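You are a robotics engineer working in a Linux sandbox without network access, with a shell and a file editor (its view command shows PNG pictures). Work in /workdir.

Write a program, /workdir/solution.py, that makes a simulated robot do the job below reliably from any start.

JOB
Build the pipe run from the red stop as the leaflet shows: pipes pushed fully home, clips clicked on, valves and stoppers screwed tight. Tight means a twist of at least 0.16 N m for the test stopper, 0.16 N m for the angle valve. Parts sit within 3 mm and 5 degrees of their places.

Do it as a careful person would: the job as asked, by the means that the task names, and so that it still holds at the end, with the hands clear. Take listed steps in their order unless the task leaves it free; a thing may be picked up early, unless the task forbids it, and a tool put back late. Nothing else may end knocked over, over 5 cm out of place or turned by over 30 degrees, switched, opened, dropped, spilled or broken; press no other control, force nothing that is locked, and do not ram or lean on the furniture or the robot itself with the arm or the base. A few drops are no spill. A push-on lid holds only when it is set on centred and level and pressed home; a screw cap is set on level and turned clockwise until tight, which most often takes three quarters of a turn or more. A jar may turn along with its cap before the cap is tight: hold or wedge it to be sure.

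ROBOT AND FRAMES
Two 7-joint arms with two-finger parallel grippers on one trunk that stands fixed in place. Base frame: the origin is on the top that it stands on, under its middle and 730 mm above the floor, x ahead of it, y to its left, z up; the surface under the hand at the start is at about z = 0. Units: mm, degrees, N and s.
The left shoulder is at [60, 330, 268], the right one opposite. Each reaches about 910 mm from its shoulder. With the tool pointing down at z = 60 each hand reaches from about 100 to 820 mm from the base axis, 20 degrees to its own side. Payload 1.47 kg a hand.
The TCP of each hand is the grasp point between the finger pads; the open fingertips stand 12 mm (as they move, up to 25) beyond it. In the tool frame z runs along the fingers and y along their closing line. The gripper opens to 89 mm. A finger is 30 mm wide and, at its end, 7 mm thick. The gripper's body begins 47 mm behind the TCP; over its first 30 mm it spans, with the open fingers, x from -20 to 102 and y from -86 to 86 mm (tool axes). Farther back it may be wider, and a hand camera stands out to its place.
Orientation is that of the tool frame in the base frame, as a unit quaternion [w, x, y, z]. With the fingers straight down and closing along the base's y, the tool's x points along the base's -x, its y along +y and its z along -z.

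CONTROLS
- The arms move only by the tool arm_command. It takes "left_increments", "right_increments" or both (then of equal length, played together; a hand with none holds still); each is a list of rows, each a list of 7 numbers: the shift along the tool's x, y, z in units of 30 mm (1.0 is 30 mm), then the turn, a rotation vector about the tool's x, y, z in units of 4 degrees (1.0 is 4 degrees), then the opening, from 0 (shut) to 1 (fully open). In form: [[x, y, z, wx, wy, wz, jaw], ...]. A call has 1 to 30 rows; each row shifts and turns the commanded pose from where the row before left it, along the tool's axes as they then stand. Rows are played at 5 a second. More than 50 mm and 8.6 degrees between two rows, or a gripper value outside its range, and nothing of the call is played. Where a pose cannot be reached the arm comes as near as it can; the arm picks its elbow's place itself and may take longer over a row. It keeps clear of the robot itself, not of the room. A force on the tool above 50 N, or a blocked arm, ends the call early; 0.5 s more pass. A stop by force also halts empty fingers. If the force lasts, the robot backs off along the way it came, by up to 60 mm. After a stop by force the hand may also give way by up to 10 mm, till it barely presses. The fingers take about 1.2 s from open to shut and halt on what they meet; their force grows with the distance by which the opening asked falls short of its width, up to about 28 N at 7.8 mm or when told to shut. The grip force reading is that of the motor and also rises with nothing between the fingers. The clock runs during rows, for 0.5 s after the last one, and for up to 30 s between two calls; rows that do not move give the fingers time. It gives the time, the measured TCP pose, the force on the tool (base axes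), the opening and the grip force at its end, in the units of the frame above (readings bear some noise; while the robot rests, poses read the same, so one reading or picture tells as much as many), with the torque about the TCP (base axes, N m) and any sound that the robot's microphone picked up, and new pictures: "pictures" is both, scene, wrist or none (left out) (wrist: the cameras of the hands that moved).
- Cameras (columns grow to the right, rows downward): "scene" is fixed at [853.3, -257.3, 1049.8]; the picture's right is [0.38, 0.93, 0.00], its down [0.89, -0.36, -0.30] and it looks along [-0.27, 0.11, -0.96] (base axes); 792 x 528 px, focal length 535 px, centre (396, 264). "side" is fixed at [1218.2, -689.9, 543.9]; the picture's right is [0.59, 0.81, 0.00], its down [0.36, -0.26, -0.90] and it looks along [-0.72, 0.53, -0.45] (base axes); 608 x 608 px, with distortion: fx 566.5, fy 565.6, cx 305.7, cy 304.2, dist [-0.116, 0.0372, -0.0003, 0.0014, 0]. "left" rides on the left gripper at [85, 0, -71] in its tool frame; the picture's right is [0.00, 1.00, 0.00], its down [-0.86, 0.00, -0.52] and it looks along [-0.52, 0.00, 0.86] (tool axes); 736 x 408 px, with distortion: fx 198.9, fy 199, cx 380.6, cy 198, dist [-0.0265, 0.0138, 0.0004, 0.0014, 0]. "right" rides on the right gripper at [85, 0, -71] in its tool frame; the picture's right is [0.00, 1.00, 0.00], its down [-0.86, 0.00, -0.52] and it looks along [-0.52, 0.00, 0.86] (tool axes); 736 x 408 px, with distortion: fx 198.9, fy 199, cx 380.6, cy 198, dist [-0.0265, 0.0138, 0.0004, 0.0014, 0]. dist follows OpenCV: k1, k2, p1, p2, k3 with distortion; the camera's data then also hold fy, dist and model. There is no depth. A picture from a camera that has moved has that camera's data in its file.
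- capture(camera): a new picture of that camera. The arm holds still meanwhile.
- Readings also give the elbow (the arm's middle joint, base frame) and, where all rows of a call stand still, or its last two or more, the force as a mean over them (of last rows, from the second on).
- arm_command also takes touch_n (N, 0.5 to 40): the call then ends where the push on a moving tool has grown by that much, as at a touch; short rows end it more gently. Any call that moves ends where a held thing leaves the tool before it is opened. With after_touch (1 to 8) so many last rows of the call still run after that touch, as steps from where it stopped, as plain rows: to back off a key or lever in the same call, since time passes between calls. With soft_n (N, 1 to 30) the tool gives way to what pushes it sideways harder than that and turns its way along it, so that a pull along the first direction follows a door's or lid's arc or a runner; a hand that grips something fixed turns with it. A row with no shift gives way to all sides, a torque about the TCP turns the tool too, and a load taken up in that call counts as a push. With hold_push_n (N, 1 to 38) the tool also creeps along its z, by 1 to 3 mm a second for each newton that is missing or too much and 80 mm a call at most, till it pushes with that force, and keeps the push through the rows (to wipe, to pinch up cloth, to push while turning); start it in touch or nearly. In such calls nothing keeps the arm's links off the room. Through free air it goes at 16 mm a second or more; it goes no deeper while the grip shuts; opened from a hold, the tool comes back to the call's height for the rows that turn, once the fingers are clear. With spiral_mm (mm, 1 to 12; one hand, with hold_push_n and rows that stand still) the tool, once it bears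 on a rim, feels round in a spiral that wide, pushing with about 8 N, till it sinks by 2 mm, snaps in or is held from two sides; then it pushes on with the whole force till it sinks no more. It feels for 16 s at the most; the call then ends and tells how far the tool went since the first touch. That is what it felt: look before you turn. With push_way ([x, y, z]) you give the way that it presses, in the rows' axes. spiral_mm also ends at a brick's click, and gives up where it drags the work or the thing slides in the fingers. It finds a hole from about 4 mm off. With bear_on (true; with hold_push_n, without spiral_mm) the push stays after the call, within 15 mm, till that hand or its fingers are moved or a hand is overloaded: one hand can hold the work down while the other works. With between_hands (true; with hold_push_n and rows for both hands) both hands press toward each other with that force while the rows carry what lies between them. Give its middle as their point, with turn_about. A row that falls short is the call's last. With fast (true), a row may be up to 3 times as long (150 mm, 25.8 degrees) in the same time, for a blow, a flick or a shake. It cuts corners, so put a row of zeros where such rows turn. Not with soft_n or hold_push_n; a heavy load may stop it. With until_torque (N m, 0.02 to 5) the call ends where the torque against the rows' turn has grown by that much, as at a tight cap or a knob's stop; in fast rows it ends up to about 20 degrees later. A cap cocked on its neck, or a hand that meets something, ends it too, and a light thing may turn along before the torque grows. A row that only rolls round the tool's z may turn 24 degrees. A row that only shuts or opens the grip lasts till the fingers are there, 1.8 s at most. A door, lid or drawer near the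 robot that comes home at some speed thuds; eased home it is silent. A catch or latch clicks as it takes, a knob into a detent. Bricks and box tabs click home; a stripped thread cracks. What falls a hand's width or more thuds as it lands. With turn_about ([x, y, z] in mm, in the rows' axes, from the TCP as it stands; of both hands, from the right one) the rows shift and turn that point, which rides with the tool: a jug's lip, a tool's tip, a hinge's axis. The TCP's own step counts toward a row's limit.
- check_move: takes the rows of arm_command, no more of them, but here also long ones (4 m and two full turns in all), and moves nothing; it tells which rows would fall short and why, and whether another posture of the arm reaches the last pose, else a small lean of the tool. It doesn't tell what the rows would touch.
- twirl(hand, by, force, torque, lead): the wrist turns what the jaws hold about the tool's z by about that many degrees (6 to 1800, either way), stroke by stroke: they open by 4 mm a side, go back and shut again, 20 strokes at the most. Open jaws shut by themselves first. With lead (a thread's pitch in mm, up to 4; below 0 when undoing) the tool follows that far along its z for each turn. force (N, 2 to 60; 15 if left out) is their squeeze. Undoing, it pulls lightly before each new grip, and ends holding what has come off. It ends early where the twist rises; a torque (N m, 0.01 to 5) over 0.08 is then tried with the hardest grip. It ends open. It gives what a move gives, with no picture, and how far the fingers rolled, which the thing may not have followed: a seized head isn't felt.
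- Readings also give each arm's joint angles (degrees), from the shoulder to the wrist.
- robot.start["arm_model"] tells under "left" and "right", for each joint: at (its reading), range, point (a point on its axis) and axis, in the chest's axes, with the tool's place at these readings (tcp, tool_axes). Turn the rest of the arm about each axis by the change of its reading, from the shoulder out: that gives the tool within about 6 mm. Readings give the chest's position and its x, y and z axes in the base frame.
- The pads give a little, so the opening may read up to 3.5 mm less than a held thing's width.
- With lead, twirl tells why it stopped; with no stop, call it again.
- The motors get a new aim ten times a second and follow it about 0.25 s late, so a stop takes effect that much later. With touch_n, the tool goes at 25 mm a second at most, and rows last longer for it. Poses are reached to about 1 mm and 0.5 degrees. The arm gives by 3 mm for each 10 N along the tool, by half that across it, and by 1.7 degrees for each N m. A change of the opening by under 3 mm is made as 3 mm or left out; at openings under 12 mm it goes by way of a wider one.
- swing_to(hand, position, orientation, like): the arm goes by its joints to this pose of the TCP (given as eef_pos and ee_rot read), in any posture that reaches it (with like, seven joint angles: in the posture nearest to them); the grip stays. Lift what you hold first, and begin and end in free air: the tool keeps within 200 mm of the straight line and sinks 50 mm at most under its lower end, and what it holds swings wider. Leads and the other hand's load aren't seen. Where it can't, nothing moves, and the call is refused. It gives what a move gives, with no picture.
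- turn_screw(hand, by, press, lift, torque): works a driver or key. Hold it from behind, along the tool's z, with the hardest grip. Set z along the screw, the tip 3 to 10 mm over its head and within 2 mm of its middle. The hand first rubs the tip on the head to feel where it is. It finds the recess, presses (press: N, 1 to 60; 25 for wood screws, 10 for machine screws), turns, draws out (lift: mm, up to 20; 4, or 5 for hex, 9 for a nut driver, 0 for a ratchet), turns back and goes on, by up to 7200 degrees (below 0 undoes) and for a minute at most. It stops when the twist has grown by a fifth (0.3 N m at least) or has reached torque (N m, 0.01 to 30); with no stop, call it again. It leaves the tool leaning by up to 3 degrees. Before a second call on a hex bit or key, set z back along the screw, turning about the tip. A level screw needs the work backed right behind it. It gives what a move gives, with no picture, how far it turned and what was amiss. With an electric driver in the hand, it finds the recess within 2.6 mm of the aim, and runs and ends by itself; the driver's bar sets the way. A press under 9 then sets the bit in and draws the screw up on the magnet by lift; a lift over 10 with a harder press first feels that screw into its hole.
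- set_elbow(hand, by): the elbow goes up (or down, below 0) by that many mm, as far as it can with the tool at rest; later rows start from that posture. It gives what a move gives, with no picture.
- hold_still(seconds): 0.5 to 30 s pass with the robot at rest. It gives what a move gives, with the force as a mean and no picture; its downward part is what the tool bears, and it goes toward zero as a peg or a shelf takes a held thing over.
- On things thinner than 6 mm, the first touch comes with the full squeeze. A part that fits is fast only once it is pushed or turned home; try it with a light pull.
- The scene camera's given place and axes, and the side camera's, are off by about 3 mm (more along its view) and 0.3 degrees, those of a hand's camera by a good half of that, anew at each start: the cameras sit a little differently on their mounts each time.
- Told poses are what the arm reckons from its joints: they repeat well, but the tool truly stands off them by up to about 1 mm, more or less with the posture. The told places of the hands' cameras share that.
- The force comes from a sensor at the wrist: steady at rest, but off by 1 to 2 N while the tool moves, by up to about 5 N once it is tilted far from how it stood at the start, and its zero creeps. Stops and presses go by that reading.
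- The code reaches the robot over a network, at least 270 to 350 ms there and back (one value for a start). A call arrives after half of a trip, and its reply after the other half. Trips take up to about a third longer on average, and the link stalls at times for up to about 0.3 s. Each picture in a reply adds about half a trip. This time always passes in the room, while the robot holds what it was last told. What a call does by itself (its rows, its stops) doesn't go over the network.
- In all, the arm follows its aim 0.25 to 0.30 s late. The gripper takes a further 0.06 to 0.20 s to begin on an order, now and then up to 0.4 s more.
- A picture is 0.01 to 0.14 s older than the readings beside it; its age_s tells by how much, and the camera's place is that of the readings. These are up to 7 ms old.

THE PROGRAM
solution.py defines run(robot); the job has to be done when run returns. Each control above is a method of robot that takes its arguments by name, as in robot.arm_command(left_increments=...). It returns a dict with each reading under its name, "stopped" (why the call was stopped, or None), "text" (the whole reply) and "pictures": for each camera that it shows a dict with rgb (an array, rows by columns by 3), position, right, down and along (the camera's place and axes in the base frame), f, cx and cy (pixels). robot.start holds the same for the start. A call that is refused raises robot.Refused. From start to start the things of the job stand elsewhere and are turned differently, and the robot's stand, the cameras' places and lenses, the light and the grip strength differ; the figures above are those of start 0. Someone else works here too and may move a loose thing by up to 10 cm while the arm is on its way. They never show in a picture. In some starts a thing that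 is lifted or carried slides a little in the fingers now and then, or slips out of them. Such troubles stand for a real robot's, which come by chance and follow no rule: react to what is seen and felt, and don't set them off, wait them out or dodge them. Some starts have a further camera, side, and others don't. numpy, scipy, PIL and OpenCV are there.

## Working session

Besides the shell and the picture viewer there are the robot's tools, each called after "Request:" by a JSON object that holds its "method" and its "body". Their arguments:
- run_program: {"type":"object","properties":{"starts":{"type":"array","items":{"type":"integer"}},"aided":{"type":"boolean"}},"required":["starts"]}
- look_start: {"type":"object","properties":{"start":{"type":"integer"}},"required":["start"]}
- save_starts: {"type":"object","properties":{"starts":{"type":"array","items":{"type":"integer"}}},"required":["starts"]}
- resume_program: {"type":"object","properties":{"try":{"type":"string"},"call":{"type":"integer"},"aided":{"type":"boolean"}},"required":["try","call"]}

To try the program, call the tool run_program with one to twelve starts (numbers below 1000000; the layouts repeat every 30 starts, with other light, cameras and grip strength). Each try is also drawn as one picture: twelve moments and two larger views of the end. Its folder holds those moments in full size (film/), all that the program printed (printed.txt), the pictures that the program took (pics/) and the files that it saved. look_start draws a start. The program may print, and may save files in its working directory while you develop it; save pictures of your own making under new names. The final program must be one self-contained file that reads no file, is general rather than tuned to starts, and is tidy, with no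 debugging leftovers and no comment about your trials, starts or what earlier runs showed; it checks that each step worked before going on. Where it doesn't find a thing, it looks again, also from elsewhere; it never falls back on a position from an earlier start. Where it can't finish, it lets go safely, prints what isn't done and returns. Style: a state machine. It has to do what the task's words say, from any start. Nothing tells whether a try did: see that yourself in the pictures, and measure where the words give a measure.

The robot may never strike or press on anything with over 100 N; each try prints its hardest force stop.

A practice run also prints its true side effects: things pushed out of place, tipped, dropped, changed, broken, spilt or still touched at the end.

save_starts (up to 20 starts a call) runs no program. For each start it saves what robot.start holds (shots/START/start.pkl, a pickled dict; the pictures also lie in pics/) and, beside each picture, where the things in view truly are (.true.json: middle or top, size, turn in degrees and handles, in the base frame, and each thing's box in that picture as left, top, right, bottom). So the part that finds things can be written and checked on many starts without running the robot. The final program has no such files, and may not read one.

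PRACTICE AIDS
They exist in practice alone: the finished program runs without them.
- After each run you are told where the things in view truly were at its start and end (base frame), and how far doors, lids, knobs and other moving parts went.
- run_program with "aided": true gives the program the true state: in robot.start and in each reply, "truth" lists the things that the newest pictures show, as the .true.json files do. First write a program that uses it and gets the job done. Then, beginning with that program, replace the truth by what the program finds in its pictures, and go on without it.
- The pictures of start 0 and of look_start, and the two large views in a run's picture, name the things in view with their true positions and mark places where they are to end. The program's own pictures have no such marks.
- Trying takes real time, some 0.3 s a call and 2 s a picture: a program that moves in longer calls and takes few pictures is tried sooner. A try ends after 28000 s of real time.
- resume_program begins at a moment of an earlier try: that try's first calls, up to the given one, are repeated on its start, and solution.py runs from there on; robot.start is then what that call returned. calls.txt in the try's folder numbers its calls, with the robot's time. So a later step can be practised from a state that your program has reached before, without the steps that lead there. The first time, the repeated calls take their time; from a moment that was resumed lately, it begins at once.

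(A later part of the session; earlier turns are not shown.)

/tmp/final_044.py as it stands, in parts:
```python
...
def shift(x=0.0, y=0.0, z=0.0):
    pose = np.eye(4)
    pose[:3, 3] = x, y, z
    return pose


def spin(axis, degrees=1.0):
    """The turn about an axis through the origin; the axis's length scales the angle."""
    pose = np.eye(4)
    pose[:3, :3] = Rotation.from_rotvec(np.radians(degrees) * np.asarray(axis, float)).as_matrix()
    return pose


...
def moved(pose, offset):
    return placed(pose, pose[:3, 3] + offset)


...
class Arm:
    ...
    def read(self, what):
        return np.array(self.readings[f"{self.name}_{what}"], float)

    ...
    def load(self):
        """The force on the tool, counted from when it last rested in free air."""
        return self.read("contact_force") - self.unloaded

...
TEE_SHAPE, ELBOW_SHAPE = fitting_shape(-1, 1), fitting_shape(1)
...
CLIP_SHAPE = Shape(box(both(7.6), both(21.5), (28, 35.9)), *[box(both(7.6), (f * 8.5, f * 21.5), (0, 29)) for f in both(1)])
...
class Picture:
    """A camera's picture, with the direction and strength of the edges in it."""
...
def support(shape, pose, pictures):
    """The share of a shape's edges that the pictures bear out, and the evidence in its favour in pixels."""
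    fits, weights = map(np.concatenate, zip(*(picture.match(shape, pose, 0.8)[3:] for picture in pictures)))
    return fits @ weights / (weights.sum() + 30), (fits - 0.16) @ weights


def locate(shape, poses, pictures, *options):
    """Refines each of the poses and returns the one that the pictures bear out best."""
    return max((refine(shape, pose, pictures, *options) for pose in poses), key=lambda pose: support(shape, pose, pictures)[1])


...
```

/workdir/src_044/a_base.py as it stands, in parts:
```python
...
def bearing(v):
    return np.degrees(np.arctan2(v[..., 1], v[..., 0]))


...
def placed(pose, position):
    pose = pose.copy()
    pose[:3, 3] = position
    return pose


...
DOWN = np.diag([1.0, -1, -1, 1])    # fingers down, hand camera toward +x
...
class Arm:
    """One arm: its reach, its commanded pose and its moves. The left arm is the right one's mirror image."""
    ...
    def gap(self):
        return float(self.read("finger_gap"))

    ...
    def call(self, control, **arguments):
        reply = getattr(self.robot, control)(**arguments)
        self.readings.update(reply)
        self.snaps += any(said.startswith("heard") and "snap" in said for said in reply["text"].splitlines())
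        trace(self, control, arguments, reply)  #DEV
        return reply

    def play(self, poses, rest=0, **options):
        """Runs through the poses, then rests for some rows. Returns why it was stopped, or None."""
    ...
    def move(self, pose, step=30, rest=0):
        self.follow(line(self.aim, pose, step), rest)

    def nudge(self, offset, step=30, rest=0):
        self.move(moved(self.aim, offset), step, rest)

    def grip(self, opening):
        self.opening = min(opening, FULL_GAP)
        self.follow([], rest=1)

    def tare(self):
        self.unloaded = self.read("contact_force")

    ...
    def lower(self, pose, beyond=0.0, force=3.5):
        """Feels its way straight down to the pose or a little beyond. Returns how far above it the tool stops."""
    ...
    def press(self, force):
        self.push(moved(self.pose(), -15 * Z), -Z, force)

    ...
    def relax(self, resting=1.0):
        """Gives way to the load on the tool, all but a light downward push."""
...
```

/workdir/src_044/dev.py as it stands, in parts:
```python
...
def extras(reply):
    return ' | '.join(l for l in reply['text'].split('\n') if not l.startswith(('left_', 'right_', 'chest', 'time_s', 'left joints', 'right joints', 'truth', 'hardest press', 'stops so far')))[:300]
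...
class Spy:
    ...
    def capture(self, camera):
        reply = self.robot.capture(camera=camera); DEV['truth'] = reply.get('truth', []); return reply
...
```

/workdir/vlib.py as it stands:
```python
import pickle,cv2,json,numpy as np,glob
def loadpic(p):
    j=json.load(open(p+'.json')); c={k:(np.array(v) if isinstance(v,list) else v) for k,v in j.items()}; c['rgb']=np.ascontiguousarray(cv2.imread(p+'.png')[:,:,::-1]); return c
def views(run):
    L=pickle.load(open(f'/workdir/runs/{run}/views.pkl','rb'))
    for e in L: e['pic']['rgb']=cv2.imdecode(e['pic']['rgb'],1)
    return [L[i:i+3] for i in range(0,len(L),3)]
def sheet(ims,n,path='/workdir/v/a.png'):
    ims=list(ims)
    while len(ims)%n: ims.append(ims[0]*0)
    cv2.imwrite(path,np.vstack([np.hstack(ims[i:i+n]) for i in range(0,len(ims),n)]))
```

```bash
cd /workdir; grep -n twirl runs/044_start217/calls.txt; tail -30 runs/044_start217/calls.txt | awk '{printf "%s; ", $0} END {print ""}'; cat > src/t_none.py <<'EOF'
def run(robot):
    r = robot.start
    print(extras(r), r['left_eef_pos'], r['right_eef_pos'], r['left_contact_force'], r['right_contact_force'])
EOF
./mk src/t_none.py
```

```text
1063:1063 1790.0 s twirl
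1145:1145 1995.2 s twirl
1146:1146 2019.7 s twirl
1232:1232 2222.2 s twirl
1233:1233 2247.3 s twirl
1350:1350 2536.6 s twirl
1377 2577.0 s arm_command; 1378 2579.3 s arm_command; 1379 2580.6 s arm_command; 1380 2581.9 s arm_command; 1381 2583.2 s arm_command; 1382 2584.5 s arm_command; 1383 2585.9 s arm_command; 1384 2587.2 s arm_command; 1385 2588.5 s arm_command; 1386 2589.8 s arm_command; 1387 2591.1 s arm_command; 1388 2592.3 s arm_command; 1389 2593.6 s arm_command; 1390 2594.9 s arm_command; 1391 2596.2 s arm_command; 1392 2597.3 s arm_command; 1393 2599.3 s arm_command; 1394 2601.6 s arm_command; 1395 2604.2 s swing_to; 1396 2605.5 s arm_command; 1397 2605.8 s capture; 1398 2607.6 s swing_to; 1399 2608.9 s arm_command; 1400 2609.2 s capture; 1401 2610.7 s swing_to; 1402 2612.0 s arm_command; 1403 2612.3 s capture; 1404 2615.3 s swing_to; 1405 2616.8 s swing_to; 1406 2618.1 s arm_command; 
```

```bash
cd /workdir; ls runs/044_start217/pics | wc -l; ls runs/044_start217/pics | tail -8; ls runs/044_start217/film; cat rl.py; sed -n 1340,1378p runs/044_start217/calls.txt | awk '{printf "%s; ", $0} END {print ""}'
```

```text
358
976_left.json
976_left.png
979_left.json
979_left.png
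982_left.json
982_left.png
994_left.json
994_left.png
00_0s.png
01_51s.png
02_134s.png
03_215s.png
04_414s.png
05_631s.png
06_835s.png
07_1028s.png
08_1406s.png
09_1790s.png
10_2340s.png
11_2618s.png
from dv import *
def load(run):
    L=[]; f=open(f'/workdir/runs/{run}/views.pkl','rb')
    while True:
        try: L.append(pickle.load(f))
        except EOFError: return L
def picture(run,e):
    fs=sorted(glob.glob(f'/workdir/runs/{run}/pics/*_left.png')+glob.glob(f'/workdir/runs/{run}/pics/*_right.png')); fs=sorted([f for f in fs if '/000_' not in f],key=lambda f:int(os.path.basename(f).split('_')[0]))
    p=Picture(dict(e['cam'],rgb=np.ascontiguousarray(cv2.imread(fs[e['n']-1])[:,:,::-1]))); p.cover(Shape(*finger_prisms(e['gap'])).at(e['pose'])); return p
1340 2446.4 s arm_command; 1341 2449.1 s arm_command; 1342 2450.6 s arm_command; 1343 2453.5 s arm_command; 1344 2454.7 s arm_command; 1345 2455.1 s capture; 1346 2456.8 s arm_command; 1347 2459.5 s arm_command; 1348 2461.2 s arm_command; 1349 2462.4 s arm_command; 1350 2536.6 s twirl; 1351 2538.3 s arm_command; 1352 2540.2 s arm_command; 1353 2541.9 s swing_to; 1354 2543.3 s swing_to; 1355 2544.6 s arm_command; 1356 2544.9 s capture; 1357 2546.7 s swing_to; 1358 2548.0 s arm_command; 1359 2548.3 s capture; 1360 2550.0 s swing_to; 1361 2551.3 s arm_command; 1362 2551.6 s capture; 1363 2555.2 s swing_to; 1364 2557.3 s arm_command; 1365 2557.7 s capture; 1366 2559.3 s swing_to; 1367 2560.6 s arm_command; 1368 2560.9 s capture; 1369 2562.6 s swing_to; 1370 2563.9 s arm_command; 1371 2564.2 s capture; 1372 2567.8 s arm_command; 1373 2568.8 s arm_command; 1374 2571.4 s swing_to; 1375 2572.7 s arm_command; 1376 2574.0 s arm_command; 1377 2577.0 s arm_command; 1378 2579.3 s arm_command; 
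```

```bash
cd /workdir; export OMP_NUM_THREADS=1 OPENBLAS_NUM_THREADS=1; cat dv.py | head -20; cat runs/044_start217/pics/768_*.json; echo; cat > /tmp/c1.py <<'EOF'
import sys, json, glob, os; sys.path.insert(0,'/workdir')
exec(open('/tmp/final_044.py').read())
run='/workdir/runs/044_start217/pics/'
fs=sorted([f for f in glob.glob(run+'*.png') if 'scene' not in f and 'side' not in f], key=lambda f:int(os.path.basename(f).split('_')[0]))
for f in fs:
    n=int(os.path.basename(f).split('_')[0])
    if n<760: continue
    d=json.load(open(f[:-3]+'json')); d['rgb']=np.ascontiguousarray(cv2.imread(f)[:,:,::-1]); p=Picture(d)
    if np.linalg.norm(p.eye-(466,-103,50))>230: continue
    pose=shift(466,-103,16)@spin(Z,90)
    tee=shift(466.5,-43,16)@spin(Z,90); el=shift(466.5,-163,16)@spin(Z,90)
    a=locate(CLIP_SHAPE,[moved(pose,(x,y,0)) for x in (-2,0,2) for y in (-2,0,2)],[p],(3,3,3,1,1,2))
    b=locate(TEE_SHAPE,[moved(tee,(x,y,0)) for x in (-2,0,2) for y in (-2,0,2)],[p],(3,3,3,1,1,2))
    c=locate(ELBOW_SHAPE,[moved(el,(x,y,0)) for x in (-2,0,2) for y in (-2,0,2)],[p],(3,3,3,1,1,2))
    print(n, os.path.basename(f)[-9:-4], a[:3,3].round(1), '%.2f'%support(CLIP_SHAPE,a,[p])[0], b[:3,3].round(1), '%.2f'%support(TEE_SHAPE,b,[p])[0], c[:3,3].round(1), '%.2f'%support(ELBOW_SHAPE,c,[p])[0])
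EOF
python /tmp/c1.py
```

```text
import sys,os
def build(*mods):
    g={'__name__':'dv'}
    exec(''.join(open(f'/workdir/src/{m}.py').read() for m in mods),g); return g
globals().update(build('a_base','b_shapes','c_models','d_vision','e_survey','f_kinds','g_world','h_planner','i_hand','j_job','dev'))
from vlib import *
def draw(p,items,ctr=None,sc=4,half=50,dots=True):
    if ctr is None: ctr=apply(items[0][1],items[0][0].middle)
    m=p.project(np.array(ctr,float))
    A=np.array([[sc,0,sc*(half-m[0]+.5)-.5],[0,sc,sc*(half-m[1]+.5)-.5]])
    im=cv2.warpAffine(p.rgb[:,:,::-1],A,(int(2*half*sc),int(2*half*sc)),flags=cv2.INTER_CUBIC)
    for shape,pose in items if dots else []:
        P,_,d,f,w=p.match(shape,pose,0.8)
        for q,ff,ww in zip((p.project(P)-m+half)*sc-.5,f,w):
            if ww>0.05 and np.abs(q).max()<3000: cv2.circle(im,(int(q[0]*16),int(q[1]*16)),int(10+sc*2),(0,255,0) if ff>.3 else (255,0,255),-1,cv2.LINE_AA,4)
    return im
from scipy.spatial import cKDTree
def fitdims(fn,q,samples,slack,iters=6,zero_mean=None,prior=2.0,reaches=(2,1.4,1,1,.8,.8),about=None):
    """samples: list of [pose, pictures]; q dict of dims"""
    names=list(q); q={k:v+0.013*np.sin(i*1.7+1) for i,(k,v) in enumerate(q.items())}; slack=np.array(slack,float)

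764 right [ 462.3 -104.7   15.9] 0.22 [469.  -41.7  15.6] 0.13 [ 464.  -163.9   14.2] 0.29
767 right [468.9 -99.9  17. ] 0.18 [467.8 -41.2  15.1] 0.44 [ 467.8 -161.5   15.6] 0.36
770 right [ 465.2 -101.8   17.1] 0.11 [467.1 -42.4  14.4] 0.39 [ 468.4 -162.2   15.8] 0.16
773 right [ 469.  -103.6   17.4] 0.21 [469.  -42.   16.1] 0.43 [ 468.8 -161.8   16.3] 0.51
795 right [ 466.3 -105.6   15.9] 0.10 [466.4 -47.   15.5] 0.31 [ 466.9 -163.3   15.5] 0.38
826 right [ 468.5 -100.4   14.9] 0.51 [469.4 -42.4  16.5] 0.44 [ 470.2 -161.9   17.5] 0.48
829 right [ 469.1 -100.4   16. ] 0.54 [469.2 -41.5  16.2] 0.46 [ 469.2 -161.2   16.5] 0.32
832 right [ 466.6 -100.    18.6] 0.47 [469.3 -42.1  16.2] 0.53 [ 469.2 -162.    16.5] 0.52
835 right [ 469.2 -100.2   16.1] 0.66 [468.3 -41.3  15.1] 0.46 [ 468.  -161.6   15.3] 0.36
838 right [ 467.7 -101.4   14.6] 0.48 [467.  -42.3  14.2] 0.43 [ 468.2 -162.    15.5] 0.17
841 right [ 468.4 -100.7   16.1] 0.46 [468.6 -41.9  16.2] 0.43 [ 468.5 -162.    16.3] 0.43
848 _left [ 468.7 -102.1   15. ] 0.22 [466.7 -43.9  13.7] 0.39 [ 464.  -165.1   12.9] 0.30
860 _left [ 464. -105.   16.] 0.00 [468.5 -44.   15.2] 0.38 [ 464.5 -165.    16. ] 0.00
870 _left [ 467.5 -102.6   14.4] 0.50 [462.6 -44.9  10.8] 0.24 [ 467.7 -162.5   14.9] 0.39
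927 _left [ 464. -105.   16.] 0.00 [466.9 -43.5  14.3] 0.49 [ 464.5 -165.    16. ] 0.00
930 _left [ 467.9 -101.4   15.1] 0.41 [467.7 -43.2  14.9] 0.48 [ 463.2 -160.1   16.1] 0.50
933 _left [ 464. -105.   16.] 0.00 [467.4 -42.8  14.8] 0.38 [ 464.5 -165.    16. ] 0.00
994 _left [ 464. -105.   16.] 0.00 [464.5 -45.   16. ] 0.00 [ 464.5 -165.    16. ] 0.00
1023 _left [ 464. -105.   16.] 0.00 [464.5 -45.   16. ] 0.00 [ 464.5 -165.    16. ] 0.00
1043 right [ 468.9 -100.5   15.5] 0.43 [468.5 -42.   15. ] 0.35 [ 467.  -163.    14.7] 0.30
1060 right [ 464. -105.   16.] 0.00 [464.5 -45.   16. ] 0.00 [ 464.5 -165.    16. ] 0.00
1085 right [ 470.  -100.4   15.7] 0.54 [469.3 -41.8  15. ] 0.25 [ 468.6 -162.    15. ] 0.31
1101 right [ 470.8 -106.6   16.6] 0.14 [467.9 -40.5  15.7] 0.42 [ 467.5 -164.9   14.6] 0.13
1133 right [ 468.3 -100.3   16.4] 0.67 [468.5 -40.4  15. ] 0.30 [ 469.4 -161.    16.2] 0.38
1136 right [ 467.4 -103.    15.3] 0.49 [468.3 -41.3  15.3] 0.31 [ 468.7 -162.3   15.2] 0.33
1139 right [464.5 -98.6  19. ] 0.25 [469.2 -41.8  15. ] 0.29 [ 469.2 -163.8   14.9] 0.41
1206 _left [ 464. -105.   16.] 0.00 [466.  -43.1  17.6] 0.22 [ 464.5 -165.    16. ] 0.00
1219 _left [ 464. -105.   16.] 0.00 [464.2 -41.7  16.2] 0.31 [ 464.5 -165.    16. ] 0.00
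1222 _left [ 464.3 -105.    15.7] 0.37 [467.1 -42.4  14.5] 0.30 [ 464.5 -165.    16. ] 0.00
1281 right [ 471.1 -103.1   17.3] 0.26 [469.5 -41.3  15.3] 0.26 [ 463.4 -159.1   13.3] 0.31
1295 right [ 464.  -107.    14.3] 0.12 [466.1 -45.4  15.4] 0.09 [ 466.9 -163.5   16. ] 0.38
1307 right [ 469.1 -100.7   16.5] 0.24 [469.4 -42.   16.9] 0.36 [ 469.1 -160.1   15.3] 0.30
1310 right [ 468.  -100.8   15.5] 0.58 [468.5 -40.9  16.6] 0.32 [ 469.4 -160.5   16.7] 0.34
1313 right [ 468.7 -101.    19.2] 0.77 [468.7 -40.3  15.7] 0.35 [ 469.3 -161.3   15.3] 0.32
1345 _left [ 464. -105.   16.] 0.00 [464.5 -45.   16. ] 0.00 [ 464.5 -165.    16. ] 0.00
1358 _left [ 470.3 -101.    15.2] 0.16 [466.2 -43.   13.8] 0.31 [ 464.5 -165.    16. ] 0.00cat: 'runs/044_start217/pics/768_*.json': No such file or directory
```

Request:
{"method": "resume_program", "body": {"try": "044_start217", "call": 1150}}

```text
start 217: the program ran to its end; ended at 2027 s after 0 calls; force stops 0; side effects: none; picture: runs/047_start217/film.png
truly, at the start (base frame, mm): brass elbow middle [404.0, -290.0, 35.0], turned 61.0 degrees; copper pipe middle [560.0, -105.0, 27.0], turned 90.0 degrees; brass tee middle [696.0, -297.0, 35.0], turned -176.0 degrees; copper pipe middle [560.0, 30.0, 27.0], turned 90.0 degrees; brass tee middle [674.0, 215.0, 35.0], turned 1.0 degrees; copper pipe middle [560.0, 165.0, 27.0], turned 90.0 degrees; brass elbow middle [365.0, 286.0, 35.0], turned 1.0 degrees; pipe clip middle [516.0, -37.0, 20.0], turned -6.0 degrees; pipe clip middle [668.0, -156.0, 20.0], turned -56.0 degrees; pipe clip middle [510.0, 402.0, 20.0], turned 173.0 degrees; test stopper middle [619.0, -341.0, 26.0], turned -156.0 degrees; angle valve middle [658.0, -69.0, 25.0], turned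 -107.0 degrees; angle valve middle [665.0, 415.0, 25.0], turned 52.0 degrees; test stopper middle [705.0, 21.0, 26.0], turned -34.0 degrees; mounting rail middle [465.0, 30.0, 23.0], turned 90.0 degrees; pipe run job board middle [535.0, 30.0, 14.0], turned 90.0 degrees
truly, at the end (base frame, mm): brass elbow middle [467.0, -156.0, 39.0], turned 90.0 degrees; copper pipe middle [467.0, -103.0, 36.0], turned 90.0 degrees; brass tee middle [467.0, -42.0, 39.0], turned -90.0 degrees; copper pipe middle [467.0, 20.0, 36.0], turned -90.0 degrees; brass tee middle [466.0, 79.0, 39.0], turned 92.0 degrees; copper pipe middle [466.0, 141.0, 36.0], turned 90.0 degrees; brass elbow middle [466.0, 194.0, 39.0], turned -90.0 degrees; pipe clip middle [466.0, 18.0, 34.0], turned 90.0 degrees; pipe clip middle [466.0, -102.0, 35.0], turned -89.0 degrees; pipe clip middle [466.0, 138.0, 34.0], turned -90.0 degrees; test stopper middle [619.0, -343.0, 26.0], turned -156.0 degrees; angle valve middle [464.0, -40.0, 83.0], turned -122.0 degrees; angle valve middle [466.0, 83.0, 83.0], turned -178.0 degrees; test stopper middle [705.0, 20.0, 26.0], turned -35.0 degrees; leaflet middle [236.0, -21.0, 133.0], turned 90.0 degrees; mounting rail middle [466.0, 28.0, 23.0], turned 90.0 degrees
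truly, parts that move: kitchen scale tare button slides from 0 (shut) to 2 (open) mm: -0 at the start, -0 to -0 on the way, -0 at the end
 [364.4, 59.8, 132.3] [329.6, -539.8, 330.0] [0.2, -0.4, 0.2] [-1.2, 0.7, 0.0]
```

Request:
{"method": "resume_program", "body": {"try": "044_start217", "call": 1062}}

```text
start 217: the program ran to its end; ended at 1714 s after 0 calls; force stops 0; side effects: run top2 is still touched; picture: runs/048_start217/film.png
truly, at the start (base frame, mm): brass elbow middle [404.0, -290.0, 35.0], turned 61.0 degrees; copper pipe middle [560.0, -105.0, 27.0], turned 90.0 degrees; brass tee middle [696.0, -297.0, 35.0], turned -176.0 degrees; copper pipe middle [560.0, 30.0, 27.0], turned 90.0 degrees; brass tee middle [674.0, 215.0, 35.0], turned 1.0 degrees; copper pipe middle [560.0, 165.0, 27.0], turned 90.0 degrees; brass elbow middle [365.0, 286.0, 35.0], turned 1.0 degrees; pipe clip middle [516.0, -37.0, 20.0], turned -6.0 degrees; pipe clip middle [668.0, -156.0, 20.0], turned -56.0 degrees; pipe clip middle [510.0, 402.0, 20.0], turned 173.0 degrees; test stopper middle [619.0, -341.0, 26.0], turned -156.0 degrees; angle valve middle [658.0, -69.0, 25.0], turned -107.0 degrees; angle valve middle [665.0, 415.0, 25.0], turned 52.0 degrees; test stopper middle [705.0, 21.0, 26.0], turned -34.0 degrees; mounting rail middle [465.0, 30.0, 23.0], turned 90.0 degrees; pipe run job board middle [535.0, 30.0, 14.0], turned 90.0 degrees
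truly, at the end (base frame, mm): brass elbow middle [466.0, -155.0, 39.0], turned 89.0 degrees; copper pipe middle [467.0, -101.0, 36.0], turned 90.0 degrees; brass tee middle [467.0, -42.0, 40.0], turned -90.0 degrees; copper pipe middle [467.0, 21.0, 36.0], turned -89.0 degrees; brass tee middle [466.0, 80.0, 39.0], turned 91.0 degrees; copper pipe middle [466.0, 140.0, 36.0], turned 90.0 degrees; brass elbow middle [466.0, 194.0, 39.0], turned -90.0 degrees; pipe clip middle [466.0, 18.0, 34.0], turned 90.0 degrees; pipe clip middle [466.0, -103.0, 35.0], turned -89.0 degrees; pipe clip middle [466.0, 138.0, 34.0], turned -90.0 degrees; test stopper middle [619.0, -343.0, 26.0], turned -156.0 degrees; angle valve middle [465.0, -40.0, 89.0], turned -122.0 degrees; angle valve middle [665.0, 414.0, 25.0], turned 52.0 degrees; test stopper middle [705.0, 20.0, 26.0], turned -35.0 degrees; mounting rail middle [466.0, 28.0, 23.0], turned 90.0 degrees; pipe run job board middle [536.0, 28.0, 14.0], turned 90.0 degrees
truly, parts that move: kitchen scale tare button slides from 0 (shut) to 2 (open) mm: -0 at the start, -0 to -0 on the way, -0 at the end
 [329.8, 540.0, 329.5] [468.5, -41.5, 128.2] [0.3, -0.4, 0.1] [-1.5, 0.6, 2.6]
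```

```bash
cd /workdir; sed -n 850,1064p runs/044_start217/calls.txt | awk '{c=substr($4,1,1); printf "%s:%d%s ", $1, $2, (c=="a"?"":toupper(c))} END {print ""}'; grep -h "creep" runs/043_*/log.txt | tr '\n' ';' | cut -c1-2500
```

```text
850:1354S 851:1355 852:1357 853:1358 854:1361 855:1362 856:1363 857:1364 858:1366 859:1367 860:1368 861:1370 862:1371 863:1372 864:1374 865:1376S 866:1377 867:1378C 868:1379S 869:1381 870:1381C 871:1383S 872:1385 873:1385C 874:1389S 875:1390 876:1390C 877:1393S 878:1395 879:1395C 880:1397S 881:1398 882:1399C 883:1402S 884:1404S 885:1405 886:1406C 887:1408 888:1409 889:1412 890:1413 891:1416 892:1417 893:1419 894:1420 895:1423 896:1425S 897:1428 898:1429S 899:1430 900:1431C 901:1432 902:1435 903:1437 904:1440 905:1441 906:1443 907:1445 908:1446 909:1449S 910:1451S 911:1452 912:1453C 913:1454S 914:1455 915:1456C 916:1457S 917:1459 918:1459C 919:1463S 920:1464 921:1464C 922:1466 923:1467 924:1470 925:1472 926:1475 927:1476 928:1478 929:1479 930:1482 931:1483 932:1483C 933:1485 934:1488 935:1490 936:1492 937:1493 938:1495 939:1497 940:1499 941:1500 942:1502S 943:1504 944:1505 945:1506 946:1509 947:1510 948:1511 949:1513 950:1514 951:1515 952:1517 953:1518 954:1519 955:1520 956:1522 957:1523 958:1525 959:1527S 960:1528 961:1529C 962:1530S 963:1532 964:1532C 965:1534S 966:1536 967:1537C 968:1541S 969:1543S 970:1545 971:1547S 972:1549S 973:1551 974:1552C 975:1554S 976:1556 977:1556C 978:1558S 979:1559 980:1560C 981:1565S 982:1567 983:1567C 984:1570 985:1571 986:1574 987:1576 988:1578 989:1579 990:1581 991:1582 992:1586 993:1587 994:1590 995:1593 996:1595 997:1595C 998:1596 999:1600 1000:1602 1001:1603 1002:1604 1003:1606 1004:1607 1005:1608 1006:1609 1007:1611 1008:1612 1009:1613 1010:1615 1011:1617 1012:1619 1013:1620S 1014:1622S 1015:1623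 1016:1624C 1017:1625S 1018:1627 1019:1627C 1020:1629S 1021:1630 1022:1630C 1023:1639S 1024:1640 1025:1640C 1026:1642 1027:1643 1028:1646 1029:1648 1030:1650 1031:1651 1032:1654 1033:1655 1034:1660 1035:1662S 1036:1663 1037:1663C 1038:1665 1039:1668 1040:1669 1041:1670 1042:1672 1043:1673 1044:1674 1045:1676 1046:1677 1047:1678 1048:1679 1049:1681 1050:1682 1051:1683 1052:1684 1053:1686 1054:1703 1055:1705 1056:1706 1057:1707 1058:1708 1059:1710 1060:1711 1061:1712 1062:1714 1063:1790T 1064:1791 
  creep 2.1;  creep 0.5;  creep -1.2;  creep 1.3;  creep of the run 1.8;  creep of the run -0.2;  creep 3.0;  creep -2.4;  creep -0.1;  creep 2.2;  creep of the run 4.3;  creep of the run -0.3;  creep 3.4;  creep -4.4;  creep 3.8;  creep -2.8;  creep of the run 0.7;  creep 2.4;  creep 2.3;  creep 3.6;  creep -2.3;  creep of the run -6.5;  creep 4.0;  creep 1.1;  creep 3.8;  creep 0.0;  creep of the run -3.8;  creep 2.3;  creep -2.2;  creep 0.4;  creep 2.4;  creep of the run 2.2;  creep of the run -5.6;  creep 1.9;  creep -2.9;  creep 0.9;  creep 2.2;  creep of the run 3.1;  creep of the run -0.7;  creep 2.2;  creep -3.1;  creep 1.4;  creep 4.1;  creep of the run 4.3;  creep of the run -0.6;  creep 2.6;  creep -2.2;  creep 4.4;  creep 3.3;  creep of the run 4.0;  creep of the run -0.3;  creep 2.3;  creep -3.4;  creep -1.3;  creep -1.4;  creep of the run 1.0;  creep 2.9;  creep -1.5;  creep 0.6;  creep 2.9;  creep of the run 6.8;  creep of the run -0.2;  creep 2.4;  creep 0.0;  creep 1.6;  creep -1.2;  creep of the run 3.9;  creep of the run -0.6;
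```

```bash
cd /workdir; cat > src/t_spiral.py <<'EOF'
def bare(robot, readings, name):
    hand = Arm.__new__(Arm)
    hand.robot, hand.name, hand.readings, hand.snaps = robot, name, readings, 0
    hand.aim = hand.pose(); hand.opening = 0; hand.unloaded = np.zeros(3)
    return hand
def run(robot):
    readings = dict(robot.start)
    hand = bare(robot, readings, 'right')
    def show(tag):
        T = robot.capture(camera='scene').get('truth', []) + robot.capture(camera='right').get('truth', [])
        print(tag, hand.pose()[:3, 3], hand.load().round(1), hand.read('moment'), extras(readings))
        print('   ', sorted({(t['name'].split()[-1], *map(int, t['centre']), t.get('tilt')) for t in T if abs(t['centre'][0] - 466) < 12 and t['centre'][1] < 100}, key=lambda e: e[2]))
    show('before')
    hand.play([], rest=3, hold_push_n=6, spiral_mm=5, push_way=(-hand.pose()[2, :3]).tolist())
    show('spiral')
    hand.aim = hand.pose(); hand.relax(); show('relaxed')
    hand.grip(50); hand.nudge(60 * Z); show('let go')
    hand.grip(0)
    hand.move(placed(spin(Z, -90) @ DOWN, (466, -103, 170)), rest=1); hand.tare(); show('over')
    print(hand.lower(placed(spin(Z, -90) @ DOWN, (466, -103, 77)), 3)); show('touch')
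    hand.press(38); show('pressed %d' % hand.snaps)
    hand.nudge(80 * Z, rest=1); show('end')
EOF
./mk src/t_spiral.py
```

```text
(no output)
```

Request:
{"method": "resume_program", "body": {"try": "044_start217", "call": 1053, "aided": true}}

```text
start 217: the program ran to its end; ended at 1762 s after 46 calls; force stops 0; side effects: none; picture: runs/049_start217/film.png
truly, at the start (base frame, mm): brass elbow middle [404.0, -290.0, 35.0], turned 61.0 degrees; copper pipe middle [560.0, -105.0, 27.0], turned 90.0 degrees; brass tee middle [696.0, -297.0, 35.0], turned -176.0 degrees; copper pipe middle [560.0, 30.0, 27.0], turned 90.0 degrees; brass tee middle [674.0, 215.0, 35.0], turned 1.0 degrees; copper pipe middle [560.0, 165.0, 27.0], turned 90.0 degrees; brass elbow middle [365.0, 286.0, 35.0], turned 1.0 degrees; pipe clip middle [516.0, -37.0, 20.0], turned -6.0 degrees; pipe clip middle [668.0, -156.0, 20.0], turned -56.0 degrees; pipe clip middle [510.0, 402.0, 20.0], turned 173.0 degrees; test stopper middle [619.0, -341.0, 26.0], turned -156.0 degrees; angle valve middle [658.0, -69.0, 25.0], turned -107.0 degrees; angle valve middle [665.0, 415.0, 25.0], turned 52.0 degrees; test stopper middle [705.0, 21.0, 26.0], turned -34.0 degrees; mounting rail middle [465.0, 30.0, 23.0], turned 90.0 degrees; pipe run job board middle [535.0, 30.0, 14.0], turned 90.0 degrees
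truly, at the end (base frame, mm): brass elbow middle [466.0, -156.0, 39.0], turned 89.0 degrees; copper pipe middle [467.0, -102.0, 36.0], turned 90.0 degrees; brass tee middle [467.0, -43.0, 39.0], turned -90.0 degrees; copper pipe middle [466.0, 18.0, 36.0], turned -90.0 degrees; brass tee middle [466.0, 78.0, 39.0], turned 90.0 degrees; copper pipe middle [466.0, 138.0, 36.0], turned 90.0 degrees; brass elbow middle [466.0, 192.0, 39.0], turned -90.0 degrees; pipe clip middle [466.0, 18.0, 34.0], turned 90.0 degrees; pipe clip middle [466.0, -102.0, 34.0], turned -88.0 degrees; pipe clip middle [466.0, 138.0, 34.0], turned -90.0 degrees; test stopper middle [619.0, -343.0, 26.0], turned -156.0 degrees; angle valve middle [464.0, -41.0, 89.0], turned -123.0 degrees; angle valve middle [665.0, 414.0, 25.0], turned 52.0 degrees; test stopper middle [705.0, 20.0, 26.0], turned -35.0 degrees; mounting rail middle [466.0, 28.0, 23.0], turned 90.0 degrees; pipe run job board middle [536.0, 28.0, 14.0], turned 90.0 degrees
truly, parts that move: kitchen scale tare button slides from 0 (shut) to 2 (open) mm: -0 at the start, -0 to -0 on the way, -0 at the end
 [0.6, -1.2, -3.4]
    [('elbow', 466, -156, 39, 0), ('pipe', 467, -102, 36, 1), ('clip', 466, -102, 34, 0), ('valve', 465, -42, 89, 2), ('tee', 467, -42, 40, 1), ('valve', 465, -41, 89, 2), ('pipe', 467, 18, 36, 1), ('clip', 466, 18, 34, 0), ('rail', 466, 28, 23, 0), ('tee', 466, 78, 39, 0)]
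relaxed [467.8 -42.4 128.3] [-0.2  0.9  1. ] [-0.13 -0.33  0.04] 
    [('elbow', 466, -156, 39, 0), ('pipe', 467, -103, 36, 1), ('clip', 466, -102, 34, 0), ('tee', 466, -43, 40, 1), ('valve', 464, -41, 89, 1), ('pipe', 466, 18, 36, 1), ('clip', 466, 18, 34, 0), ('rail', 466, 28, 23, 0), ('tee', 466, 78, 39, 0)]
let go [467.9 -42.1 188. ] [-1.1  0.7 -0.1] [-0.1  -0.17  0.03] 
    [('elbow', 466, -156, 39, 0), ('pipe', 467, -103, 36, 0), ('clip', 466, -102, 34, 0), ('tee', 467, -43, 39, 0), ('valve', 464, -41, 89, 0), ('pipe', 466, 18, 36, 1), ('clip', 466, 18, 34, 0), ('rail', 466, 28, 23, 0), ('tee', 466, 78, 39, 0)]
over [466.1 -99.4 168.4] [0. 0. 0.] [-0.06 -0.18  0.01] right hand out of reach, approached as far as the arm can: row 22 (row 22: joint 7 at its end (1 is at the shoulder); short by 2.0 mm and 6.0 degrees)
    [('elbow', 466, -156, 39, 0), ('pipe', 467, -103, 36, 0), ('clip', 466, -102, 34, 0), ('tee', 467, -43, 39, 0), ('valve', 464, -41, 89, 0), ('pipe', 466, 18, 36, 1), ('clip', 466, 18, 34, 0), ('rail', 466, 28, 23, 0), ('tee', 466, 78, 39, 0)]
-0.20000000000000284
touch [ 466.3 -104.5   76.8] [-0.1  0.7  0.4] [-0.11 -0.17  0.04] stopped in row 10 (right hand): the force on the tool changed by as much as was asked; the commanded pose now lies on the row's line, as far along as the tool got
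    [('elbow', 466, -156, 39, 0), ('pipe', 466, -103, 36, 0), ('clip', 466, -102, 34, 0), ('tee', 467, -43, 39, 0), ('valve', 464, -41, 89, 0), ('pipe', 466, 18, 36, 1), ('clip', 466, 18, 34, 0), ('rail', 466, 28, 23, 0), ('tee', 466, 78, 39, 0)]
pressed 0 [ 466.5 -104.6   76.3] [-1.7 -0.6 39.5] [ 0.17 -0.25  0.05] 
    [('elbow', 466, -156, 39, 0), ('pipe', 467, -102, 36, 0), ('clip', 466, -102, 34, 0), ('tee', 467, -43, 39, 0), ('valve', 464, -41, 88, 0), ('pipe', 466, 18, 36, 1), ('clip', 466, 18, 34, 0), ('rail', 466, 28, 23, 0), ('tee', 466, 78, 39, 0)]
end [ 462.3 -107.   134. ] [ 0.   0.5 -0.3] [-0.13 -0.17  0.04] 
    [('elbow', 466, -156, 39, 0), ('pipe', 467, -102, 36, 0), ('clip', 466, -102, 34, 0), ('tee', 467, -43, 39, 0), ('valve', 464, -41, 89, 0), ('pipe', 466, 18, 36, 1), ('clip', 466, 18, 34, 0), ('rail', 466, 28, 23, 0), ('tee', 466, 78, 39, 0)]
```

```bash
cd /workdir; head -5 runs/049_start217/printed.txt
```

```text
before [467.4 -41.8 131.6] [-1.4  1.2  0.7] [-0.14 -0.17  0.02] 
    [('elbow', 467, -157, 39, 0), ('pipe', 467, -103, 36, 1), ('clip', 466, -102, 34, 0), ('tee', 466, -43, 39, 0), ('valve', 464, -43, 92, 6), ('pipe', 466, 17, 36, 2), ('clip', 466, 18, 34, 0), ('rail', 466, 28, 23, 0), ('tee', 466, 76, 39, 0)]
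spiral [468.2 -42.9 128.3] [-1.4  2.2  3.9] [-0.08 -0.26  0.03] the right tool went since the first touch: [0.6, -1.2, -3.4]
    [('elbow', 466, -156, 39, 0), ('pipe', 467, -102, 36, 1), ('clip', 466, -102, 34, 0), ('valve', 465, -42, 89, 2), ('tee', 467, -42, 40, 1), ('valve', 465, -41, 89, 2), ('pipe', 467, 18, 36, 1), ('clip', 466, 18, 34, 0), ('rail', 466, 28, 23, 0), ('tee', 466, 78, 39, 0)]
relaxed [467.8 -42.4 128.3] [-0.2  0.9  1. ] [-0.13 -0.33  0.04] 
```

```bash
cd /workdir; python - <<'EOF'
s=open('src/t_spiral.py').read()
s=s.replace("""    hand.play([], rest=3, hold_push_n=6, spiral_mm=5, push_way=(-hand.pose()[2, :3]).tolist())
    show('spiral')
""","").replace("spin(Z, -90)","spin(Z, -80)")
open('src/t_spiral.py','w').write(s)
EOF
./mk src/t_spiral.py
```

```text
(no output)
```

Request:
{"method": "resume_program", "body": {"try": "044_start217", "call": 1062, "aided": true}}

```text
start 217: the program ran to its end; ended at 1759 s after 35 calls; force stops 0; side effects: none; picture: runs/050_start217/film.png
truly, at the start (base frame, mm): brass elbow middle [404.0, -290.0, 35.0], turned 61.0 degrees; copper pipe middle [560.0, -105.0, 27.0], turned 90.0 degrees; brass tee middle [696.0, -297.0, 35.0], turned -176.0 degrees; copper pipe middle [560.0, 30.0, 27.0], turned 90.0 degrees; brass tee middle [674.0, 215.0, 35.0], turned 1.0 degrees; copper pipe middle [560.0, 165.0, 27.0], turned 90.0 degrees; brass elbow middle [365.0, 286.0, 35.0], turned 1.0 degrees; pipe clip middle [516.0, -37.0, 20.0], turned -6.0 degrees; pipe clip middle [668.0, -156.0, 20.0], turned -56.0 degrees; pipe clip middle [510.0, 402.0, 20.0], turned 173.0 degrees; test stopper middle [619.0, -341.0, 26.0], turned -156.0 degrees; angle valve middle [658.0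, -69.0, 25.0], turned -107.0 degrees; angle valve middle [665.0, 415.0, 25.0], turned 52.0 degrees; test stopper middle [705.0, 21.0, 26.0], turned -34.0 degrees; mounting rail middle [465.0, 30.0, 23.0], turned 90.0 degrees; pipe run job board middle [535.0, 30.0, 14.0], turned 90.0 degrees
truly, at the end (base frame, mm): brass elbow middle [467.0, -155.0, 39.0], turned 89.0 degrees; copper pipe middle [467.0, -101.0, 36.0], turned 90.0 degrees; brass tee middle [467.0, -41.0, 39.0], turned -90.0 degrees; copper pipe middle [467.0, 21.0, 36.0], turned -90.0 degrees; brass tee middle [466.0, 80.0, 39.0], turned 91.0 degrees; copper pipe middle [466.0, 141.0, 36.0], turned 90.0 degrees; brass elbow middle [466.0, 194.0, 39.0], turned -90.0 degrees; pipe clip middle [466.0, 18.0, 34.0], turned 90.0 degrees; pipe clip middle [466.0, -102.0, 34.0], turned -89.0 degrees; pipe clip middle [466.0, 138.0, 34.0], turned -90.0 degrees; test stopper middle [619.0, -343.0, 26.0], turned -156.0 degrees; angle valve middle [464.0, -39.0, 89.0], turned -122.0 degrees; angle valve middle [665.0, 414.0, 25.0], turned 52.0 degrees; test stopper middle [705.0, 20.0, 26.0], turned -35.0 degrees; mounting rail middle [466.0, 28.0, 23.0], turned 90.0 degrees; pipe run job board middle [536.0, 28.0, 14.0], turned 90.0 degrees
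before [468.5 -41.5 128.2] [-1.5  0.6  2.6] [-0.18 -0.21  0.  ] 
    [('elbow', 466, -155, 39, 0), ('clip', 466, -103, 35, 0), ('pipe', 467, -101, 36, 1), ('tee', 467, -42, 40, 1), ('valve', 465, -40, 89, 1), ('clip', 466, 18, 34, 0), ('pipe', 467, 21, 36, 1), ('rail', 466, 28, 23, 0), ('tee', 466, 80, 39, 0)]
relaxed [468.1 -41.4 128.3] [0.2 0.3 0.3] [-0.21 -0.33  0.03] 
    [('elbow', 466, -155, 39, 0), ('clip', 466, -103, 35, 0), ('pipe', 467, -101, 36, 1), ('tee', 467, -41, 40, 1), ('valve', 465, -40, 89, 1), ('clip', 466, 18, 34, 0), ('pipe', 467, 21, 36, 1), ('rail', 466, 28, 23, 0), ('tee', 466, 80, 39, 0)]
let go [467.6 -42.  187.9] [-1.   0.8  0.2] [-0.11 -0.15  0.01] 
    [('elbow', 466, -155, 39, 0), ('clip', 466, -103, 35, 0), ('pipe', 467, -101, 36, 1), ('tee', 467, -41, 39, 0), ('valve', 464, -40, 89, 0), ('clip', 466, 18, 34, 0), ('pipe', 466, 21, 36, 1), ('rail', 466, 28, 23, 0), ('tee', 466, 80, 39, 0)]
over [ 466.2 -103.4  167.7] [0. 0. 0.] [-0.12 -0.17  0.03] 
    [('elbow', 466, -155, 39, 0), ('clip', 466, -103, 35, 0), ('pipe', 467, -101, 36, 1), ('tee', 467, -41, 39, 0), ('valve', 464, -40, 89, 0), ('clip', 466, 18, 34, 0), ('pipe', 466, 21, 36, 1), ('rail', 466, 28, 23, 0), ('tee', 466, 80, 39, 0)]
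0.5
touch [ 466.3 -102.8   77.5] [ 0.  -0.1  0.5] [-0.11 -0.18  0.01] stopped in row 7 (right hand): the force on the tool changed by as much as was asked; the commanded pose now lies on the row's line, as far along as the tool got
    [('elbow', 466, -155, 39, 0), ('clip', 466, -102, 35, 0), ('pipe', 467, -101, 36, 1), ('tee', 467, -41, 39, 0), ('valve', 464, -40, 89, 0), ('clip', 466, 18, 34, 0), ('pipe', 466, 21, 36, 1), ('rail', 466, 28, 23, 0), ('tee', 466, 80, 39, 0)]
pressed 1 [ 466.1 -102.8   76.3] [-1.9 -1.4 21.8] [-0.15 -0.13 -0.15] heard: snap
    [('elbow', 467, -155, 39, 0), ('clip', 466, -102, 34, 0), ('pipe', 467, -101, 36, 1), ('tee', 467, -41, 39, 0), ('valve', 464, -39, 88, 0), ('clip', 466, 18, 34, 0), ('pipe', 466, 21, 36, 1), ('rail', 466, 28, 23, 0), ('tee', 466, 80, 39, 0)]
end [ 461.8 -105.8  144.2] [ 0.  -0.1 -0.2] [-0.11 -0.17  0.02] 
    [('elbow', 467, -155, 39, 0), ('clip', 466, -102, 34, 0), ('pipe', 467, -101, 36, 1), ('tee', 467, -41, 39, 0), ('valve', 464, -39, 89, 0), ('clip', 466, 18, 34, 0), ('pipe', 467, 21, 36, 1), ('rail', 466, 28, 23, 0), ('tee', 466, 80, 39, 0)]
```

```bash
cd /workdir; head -4 runs/050_start217/printed.txt
```

```text
before [468.5 -41.5 128.2] [-1.5  0.6  2.6] [-0.18 -0.21  0.  ] 
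    [('elbow', 466, -155, 39, 0), ('clip', 466, -103, 35, 0), ('pipe', 467, -101, 36, 1), ('tee', 467, -42, 40, 1), ('valve', 465, -40, 89, 1), ('clip', 466, 18, 34, 0), ('pipe', 467, 21, 36, 1), ('rail', 466, 28, 23, 0), ('tee', 466, 80, 39, 0)]
relaxed [468.1 -41.4 128.3] [0.2 0.3 0.3] [-0.21 -0.33  0.03] 
    [('elbow', 466, -155, 39, 0), ('clip', 466, -103, 35, 0), ('pipe', 467, -101, 36, 1), ('tee', 467, -41, 40, 1), ('valve', 465, -40, 89, 1), ('clip', 466, 18, 34, 0), ('pipe', 467, 21, 36, 1), ('rail', 466, 28, 23, 0), ('tee', 466, 80, 39, 0)]
```

```bash
cd /workdir; grep -n -B3 -A2 "heard" runs/043_start141/log.txt | cut -c1-170 | head -120
```

```text
185-SET_DOWN clip 1 @1343/2563
186-  landed 1.3 [-0.3 -0.2  1. ] [ 0.5 -0.3]
187-DRIVE clip 1 @1358/2586
188:  ! right heard: snap @1387
189-  pressed -1.5 [-1.8 -1.  26.3] snaps 1
190-VERIFY clip 1 @1392/2646
--
205-SET_DOWN clip 2 @1466/2738
206-  landed 1.4 [-0.6  0.1  0.9] [ 0.2 -0.4]
207-DRIVE clip 2 @1481/2757
208:  ! left heard: snap @1506
209-  pressed -0.8 [-1.9  1.5 18.8] snaps 1
210-VERIFY clip 2 @1510/2805
--
224-SET_DOWN clip 3 @1567/2876
225-  landed 2.6 [ 1.3 -0.2  1.3] [0.3 0.2]
226-DRIVE clip 3 @1583/2906
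227:  ! left heard: snap @1611
228-  pressed -1.0 [-1.8  0.9 25.1] snaps 1
229-VERIFY clip 3 @1615/2962
```

```bash
cd /workdir; for r in runs/04[0-3]_*; do [ -f $r/log.txt ] && awk -v r=$r '/^[A-Z_]+ /{st=$0} /heard/{split(st,a," "); k=a[1]" "a[2]; m=$0; sub(/.*heard: /,"",m); sub(/ @.*/,"",m); c[k" "m]++} END{for(k in c) print k, c[k]}' $r/log.txt; done | awk '{n=$NF; $NF=""; c[$0]+=n} END{for(k in c) print k, c[k]}' | sort; grep -c "spiral" runs/04[0-3]_*/log.txt | tr '\n' ' '; grep -h -B6 -A3 " spiral" runs/04[2-3]_*/log.txt | cut -c1-150 | grep -v "^SET\|^DRIVE\|target\|measure" | head -90
```

```text
DRIVE clip snap  102
RECOVER valve thud  1
runs/040_start104/log.txt:0 runs/040_start110/log.txt:1 runs/040_start114/log.txt:0 runs/040_start118/log.txt:0 runs/040_start119/log.txt:0 runs/040_start121/log.txt:0 runs/040_start124/log.txt:0 runs/040_start125/log.txt:0 runs/040_start126/log.txt:0 runs/040_start127/log.txt:0 runs/040_start128/log.txt:0 runs/040_start129/log.txt:0 runs/042_start104/log.txt:0 runs/042_start110/log.txt:0 runs/042_start124/log.txt:0 runs/042_start127/log.txt:0 runs/042_start130/log.txt:0 runs/042_start131/log.txt:0 runs/042_start132/log.txt:0 runs/042_start133/log.txt:0 runs/042_start134/log.txt:0 runs/042_start135/log.txt:0 runs/042_start136/log.txt:0 runs/042_start137/log.txt:0 runs/043_start132/log.txt:1 runs/043_start136/log.txt:0 runs/043_start138/log.txt:0 runs/043_start139/log.txt:0 runs/043_start141/log.txt:1 runs/043_start142/log.txt:0 runs/043_start143/log.txt:0 runs/043_start145/log.txt:0 runs/043_start146/log.txt:0 runs/043_start147/log.txt:1 runs/043_start150/log.txt:1 runs/043_start152/log.txt:0   in hand slid plain 1.12 ev 112 [ 0.  -0.1  0.2] [ 0.1 -0.   0.1] #178 at [635. 279.  92.] err [-0.6 -1.3  1.8] tilt 0/0
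  landed 10.3 [-0.1  0.   0.2] [-0.6  0.2]
  probe [ 4.4 -0.3 -0.2] [-0.2  0.1 -0.2]
  probe [-4.6  0.2 -0.3] [-0.2  0.3  0.2]
  spiral [ 1.5 -2.   0.1] [-1.7 -1.1  7. ]
FIND stopper on elbow 2 @2622/4174
  recognise blue stopper plain 0.98 ev 537  #181 at [635. 278.  37.] err [-0.4  0.1  0.4] tilt 0/0
PLAN stopper on elbow 2 @2635/4189
--
  in hand slid plain 0.99 ev 80 [-1.5 -0.1  5. ] [ 0.  11.2 -0. ] #170 at [638. 302.  89.] err [ 1.2  3.  -2.1] tilt 11/1
  landed 11.4 [ 0.2 -0.2  0.4] [ 0.7 -0.9]
  probe [ 4.2 -0.4  0.1] [-0.1  0.1  0.8]
  probe [-4.1  0.1 -1.2] [ 0.3 -0.2 -0.1]
  spiral [-2.6  1.8  1.3] [ 0.5 -0.5  0.8]
FIND stopper on elbow 2 @2721/4373
  recognise blue stopper plain 0.82 ev 407 tumbled #173 at [636. 299.  38.] err [-0.3  0.5  0.7] tilt 0/0
PLAN stopper on elbow 2 @2735/4391
--
  in hand slid plain 1.13 ev 95 [ 0.9 -0.3 -1. ] [0.1 0.6 0.1] #107 at [ 639. -242.  103.] err [-0.1  0.8  1.7] tilt 1/1
  landed 8.6 [ 0.4 -0.3  0.8] [-0.1  0.3]
  probe [ 4.8 -0.6 -0.4] [-0.4  0.1  0.3]
  probe [-4.  0.  0.] [0.9 0.3 1.1]
  spiral [ 0.9  0.8 -1.6] [-0.1 -0.5  1.4]
FIND valve on tee 1 @1631/2730
  recognise chrome valve plain 0.87 ev 329  #110 at [ 639. -241.   47.] err [-0.1  0.2  0.9] tilt 1/0
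PLAN valve on tee 1 @1646/2750
--
  in hand slid plain 1.34 ev 144 [0.5 0.2 0.9] [-0.  -0.4  0.2] #134 at [633. 102. 101.] err [0.5 0.2 0.6] tilt 0/1
  landed 9.8 [-0.8 -0.2  0.7] [-0.4  0.3]
  probe [ 0.5 -0.4  0.1] [-3.1  1.1  1.7]
  probe [-4.1  0.  -0.7] [ 1.  -0.2  0.3]
  spiral [-1.2  0.1  0.1] [0.  0.  1.2]
FIND valve on tee 2 @1850/3084
  recognise chrome valve plain 0.90 ev 357  #137 at [634. 103.  46.] err [0.3 1.1 0.4] tilt 1/0
  recognise blue stopper plain 0.91 ev 360  #137 at [683. 141.  27.] err [0.  1.  0.7] tilt 92/92
```

```bash
cd /workdir; cat > src/t_yaw.py <<'EOF'
def bare(robot, readings, name):
    hand = Arm.__new__(Arm)
    hand.robot, hand.name, hand.readings, hand.snaps = robot, name, readings, 0
    hand.aim = hand.pose(); hand.opening = 0; hand.unloaded = np.zeros(3)
    return hand
def run(robot):
    readings = dict(robot.start)
    hand = bare(robot, readings, 'right')
    def show(tag):
        T = robot.capture(camera='right').get('truth', [])
        print(tag, hand.pose()[:3, 3], 'yaw %.1f' % bearing(hand.pose()[:3, 0]), 'J7', hand.read('joint angles')[6], hand.load().round(1), hand.read('moment')[2], hand.gap(), extras(readings)[:200],
              [(t['name'].split()[-1], *map(int, t['centre']), t.get('yaw', t.get('turn'))) for t in T if abs(t['centre'][0] - 466) < 12 and abs(t['centre'][1] + 42) < 10])
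    print(robot.capture(camera='right').get('truth', [])[:1])
    show('before')
    for torque in (0.1, 0.17, 0.28, 0.4):
        for _ in range(3):
            reply = hand.call('twirl', hand='right', by=1500, force=15, torque=torque, lead=1.8)
            if reply['stopped']: break
        show('twirl %.2f' % torque)
    hand.aim = hand.pose(); hand.grip(0); show('grip')
    for k in range(10):
        hand.move(hand.aim @ spin(Z, 1.5), rest=1); show('turn')
        if abs(hand.read('moment')[2]) > 0.8: break
    hand.grip(45); show('open')
EOF
./mk src/t_yaw.py
```

```text
(no output)
```

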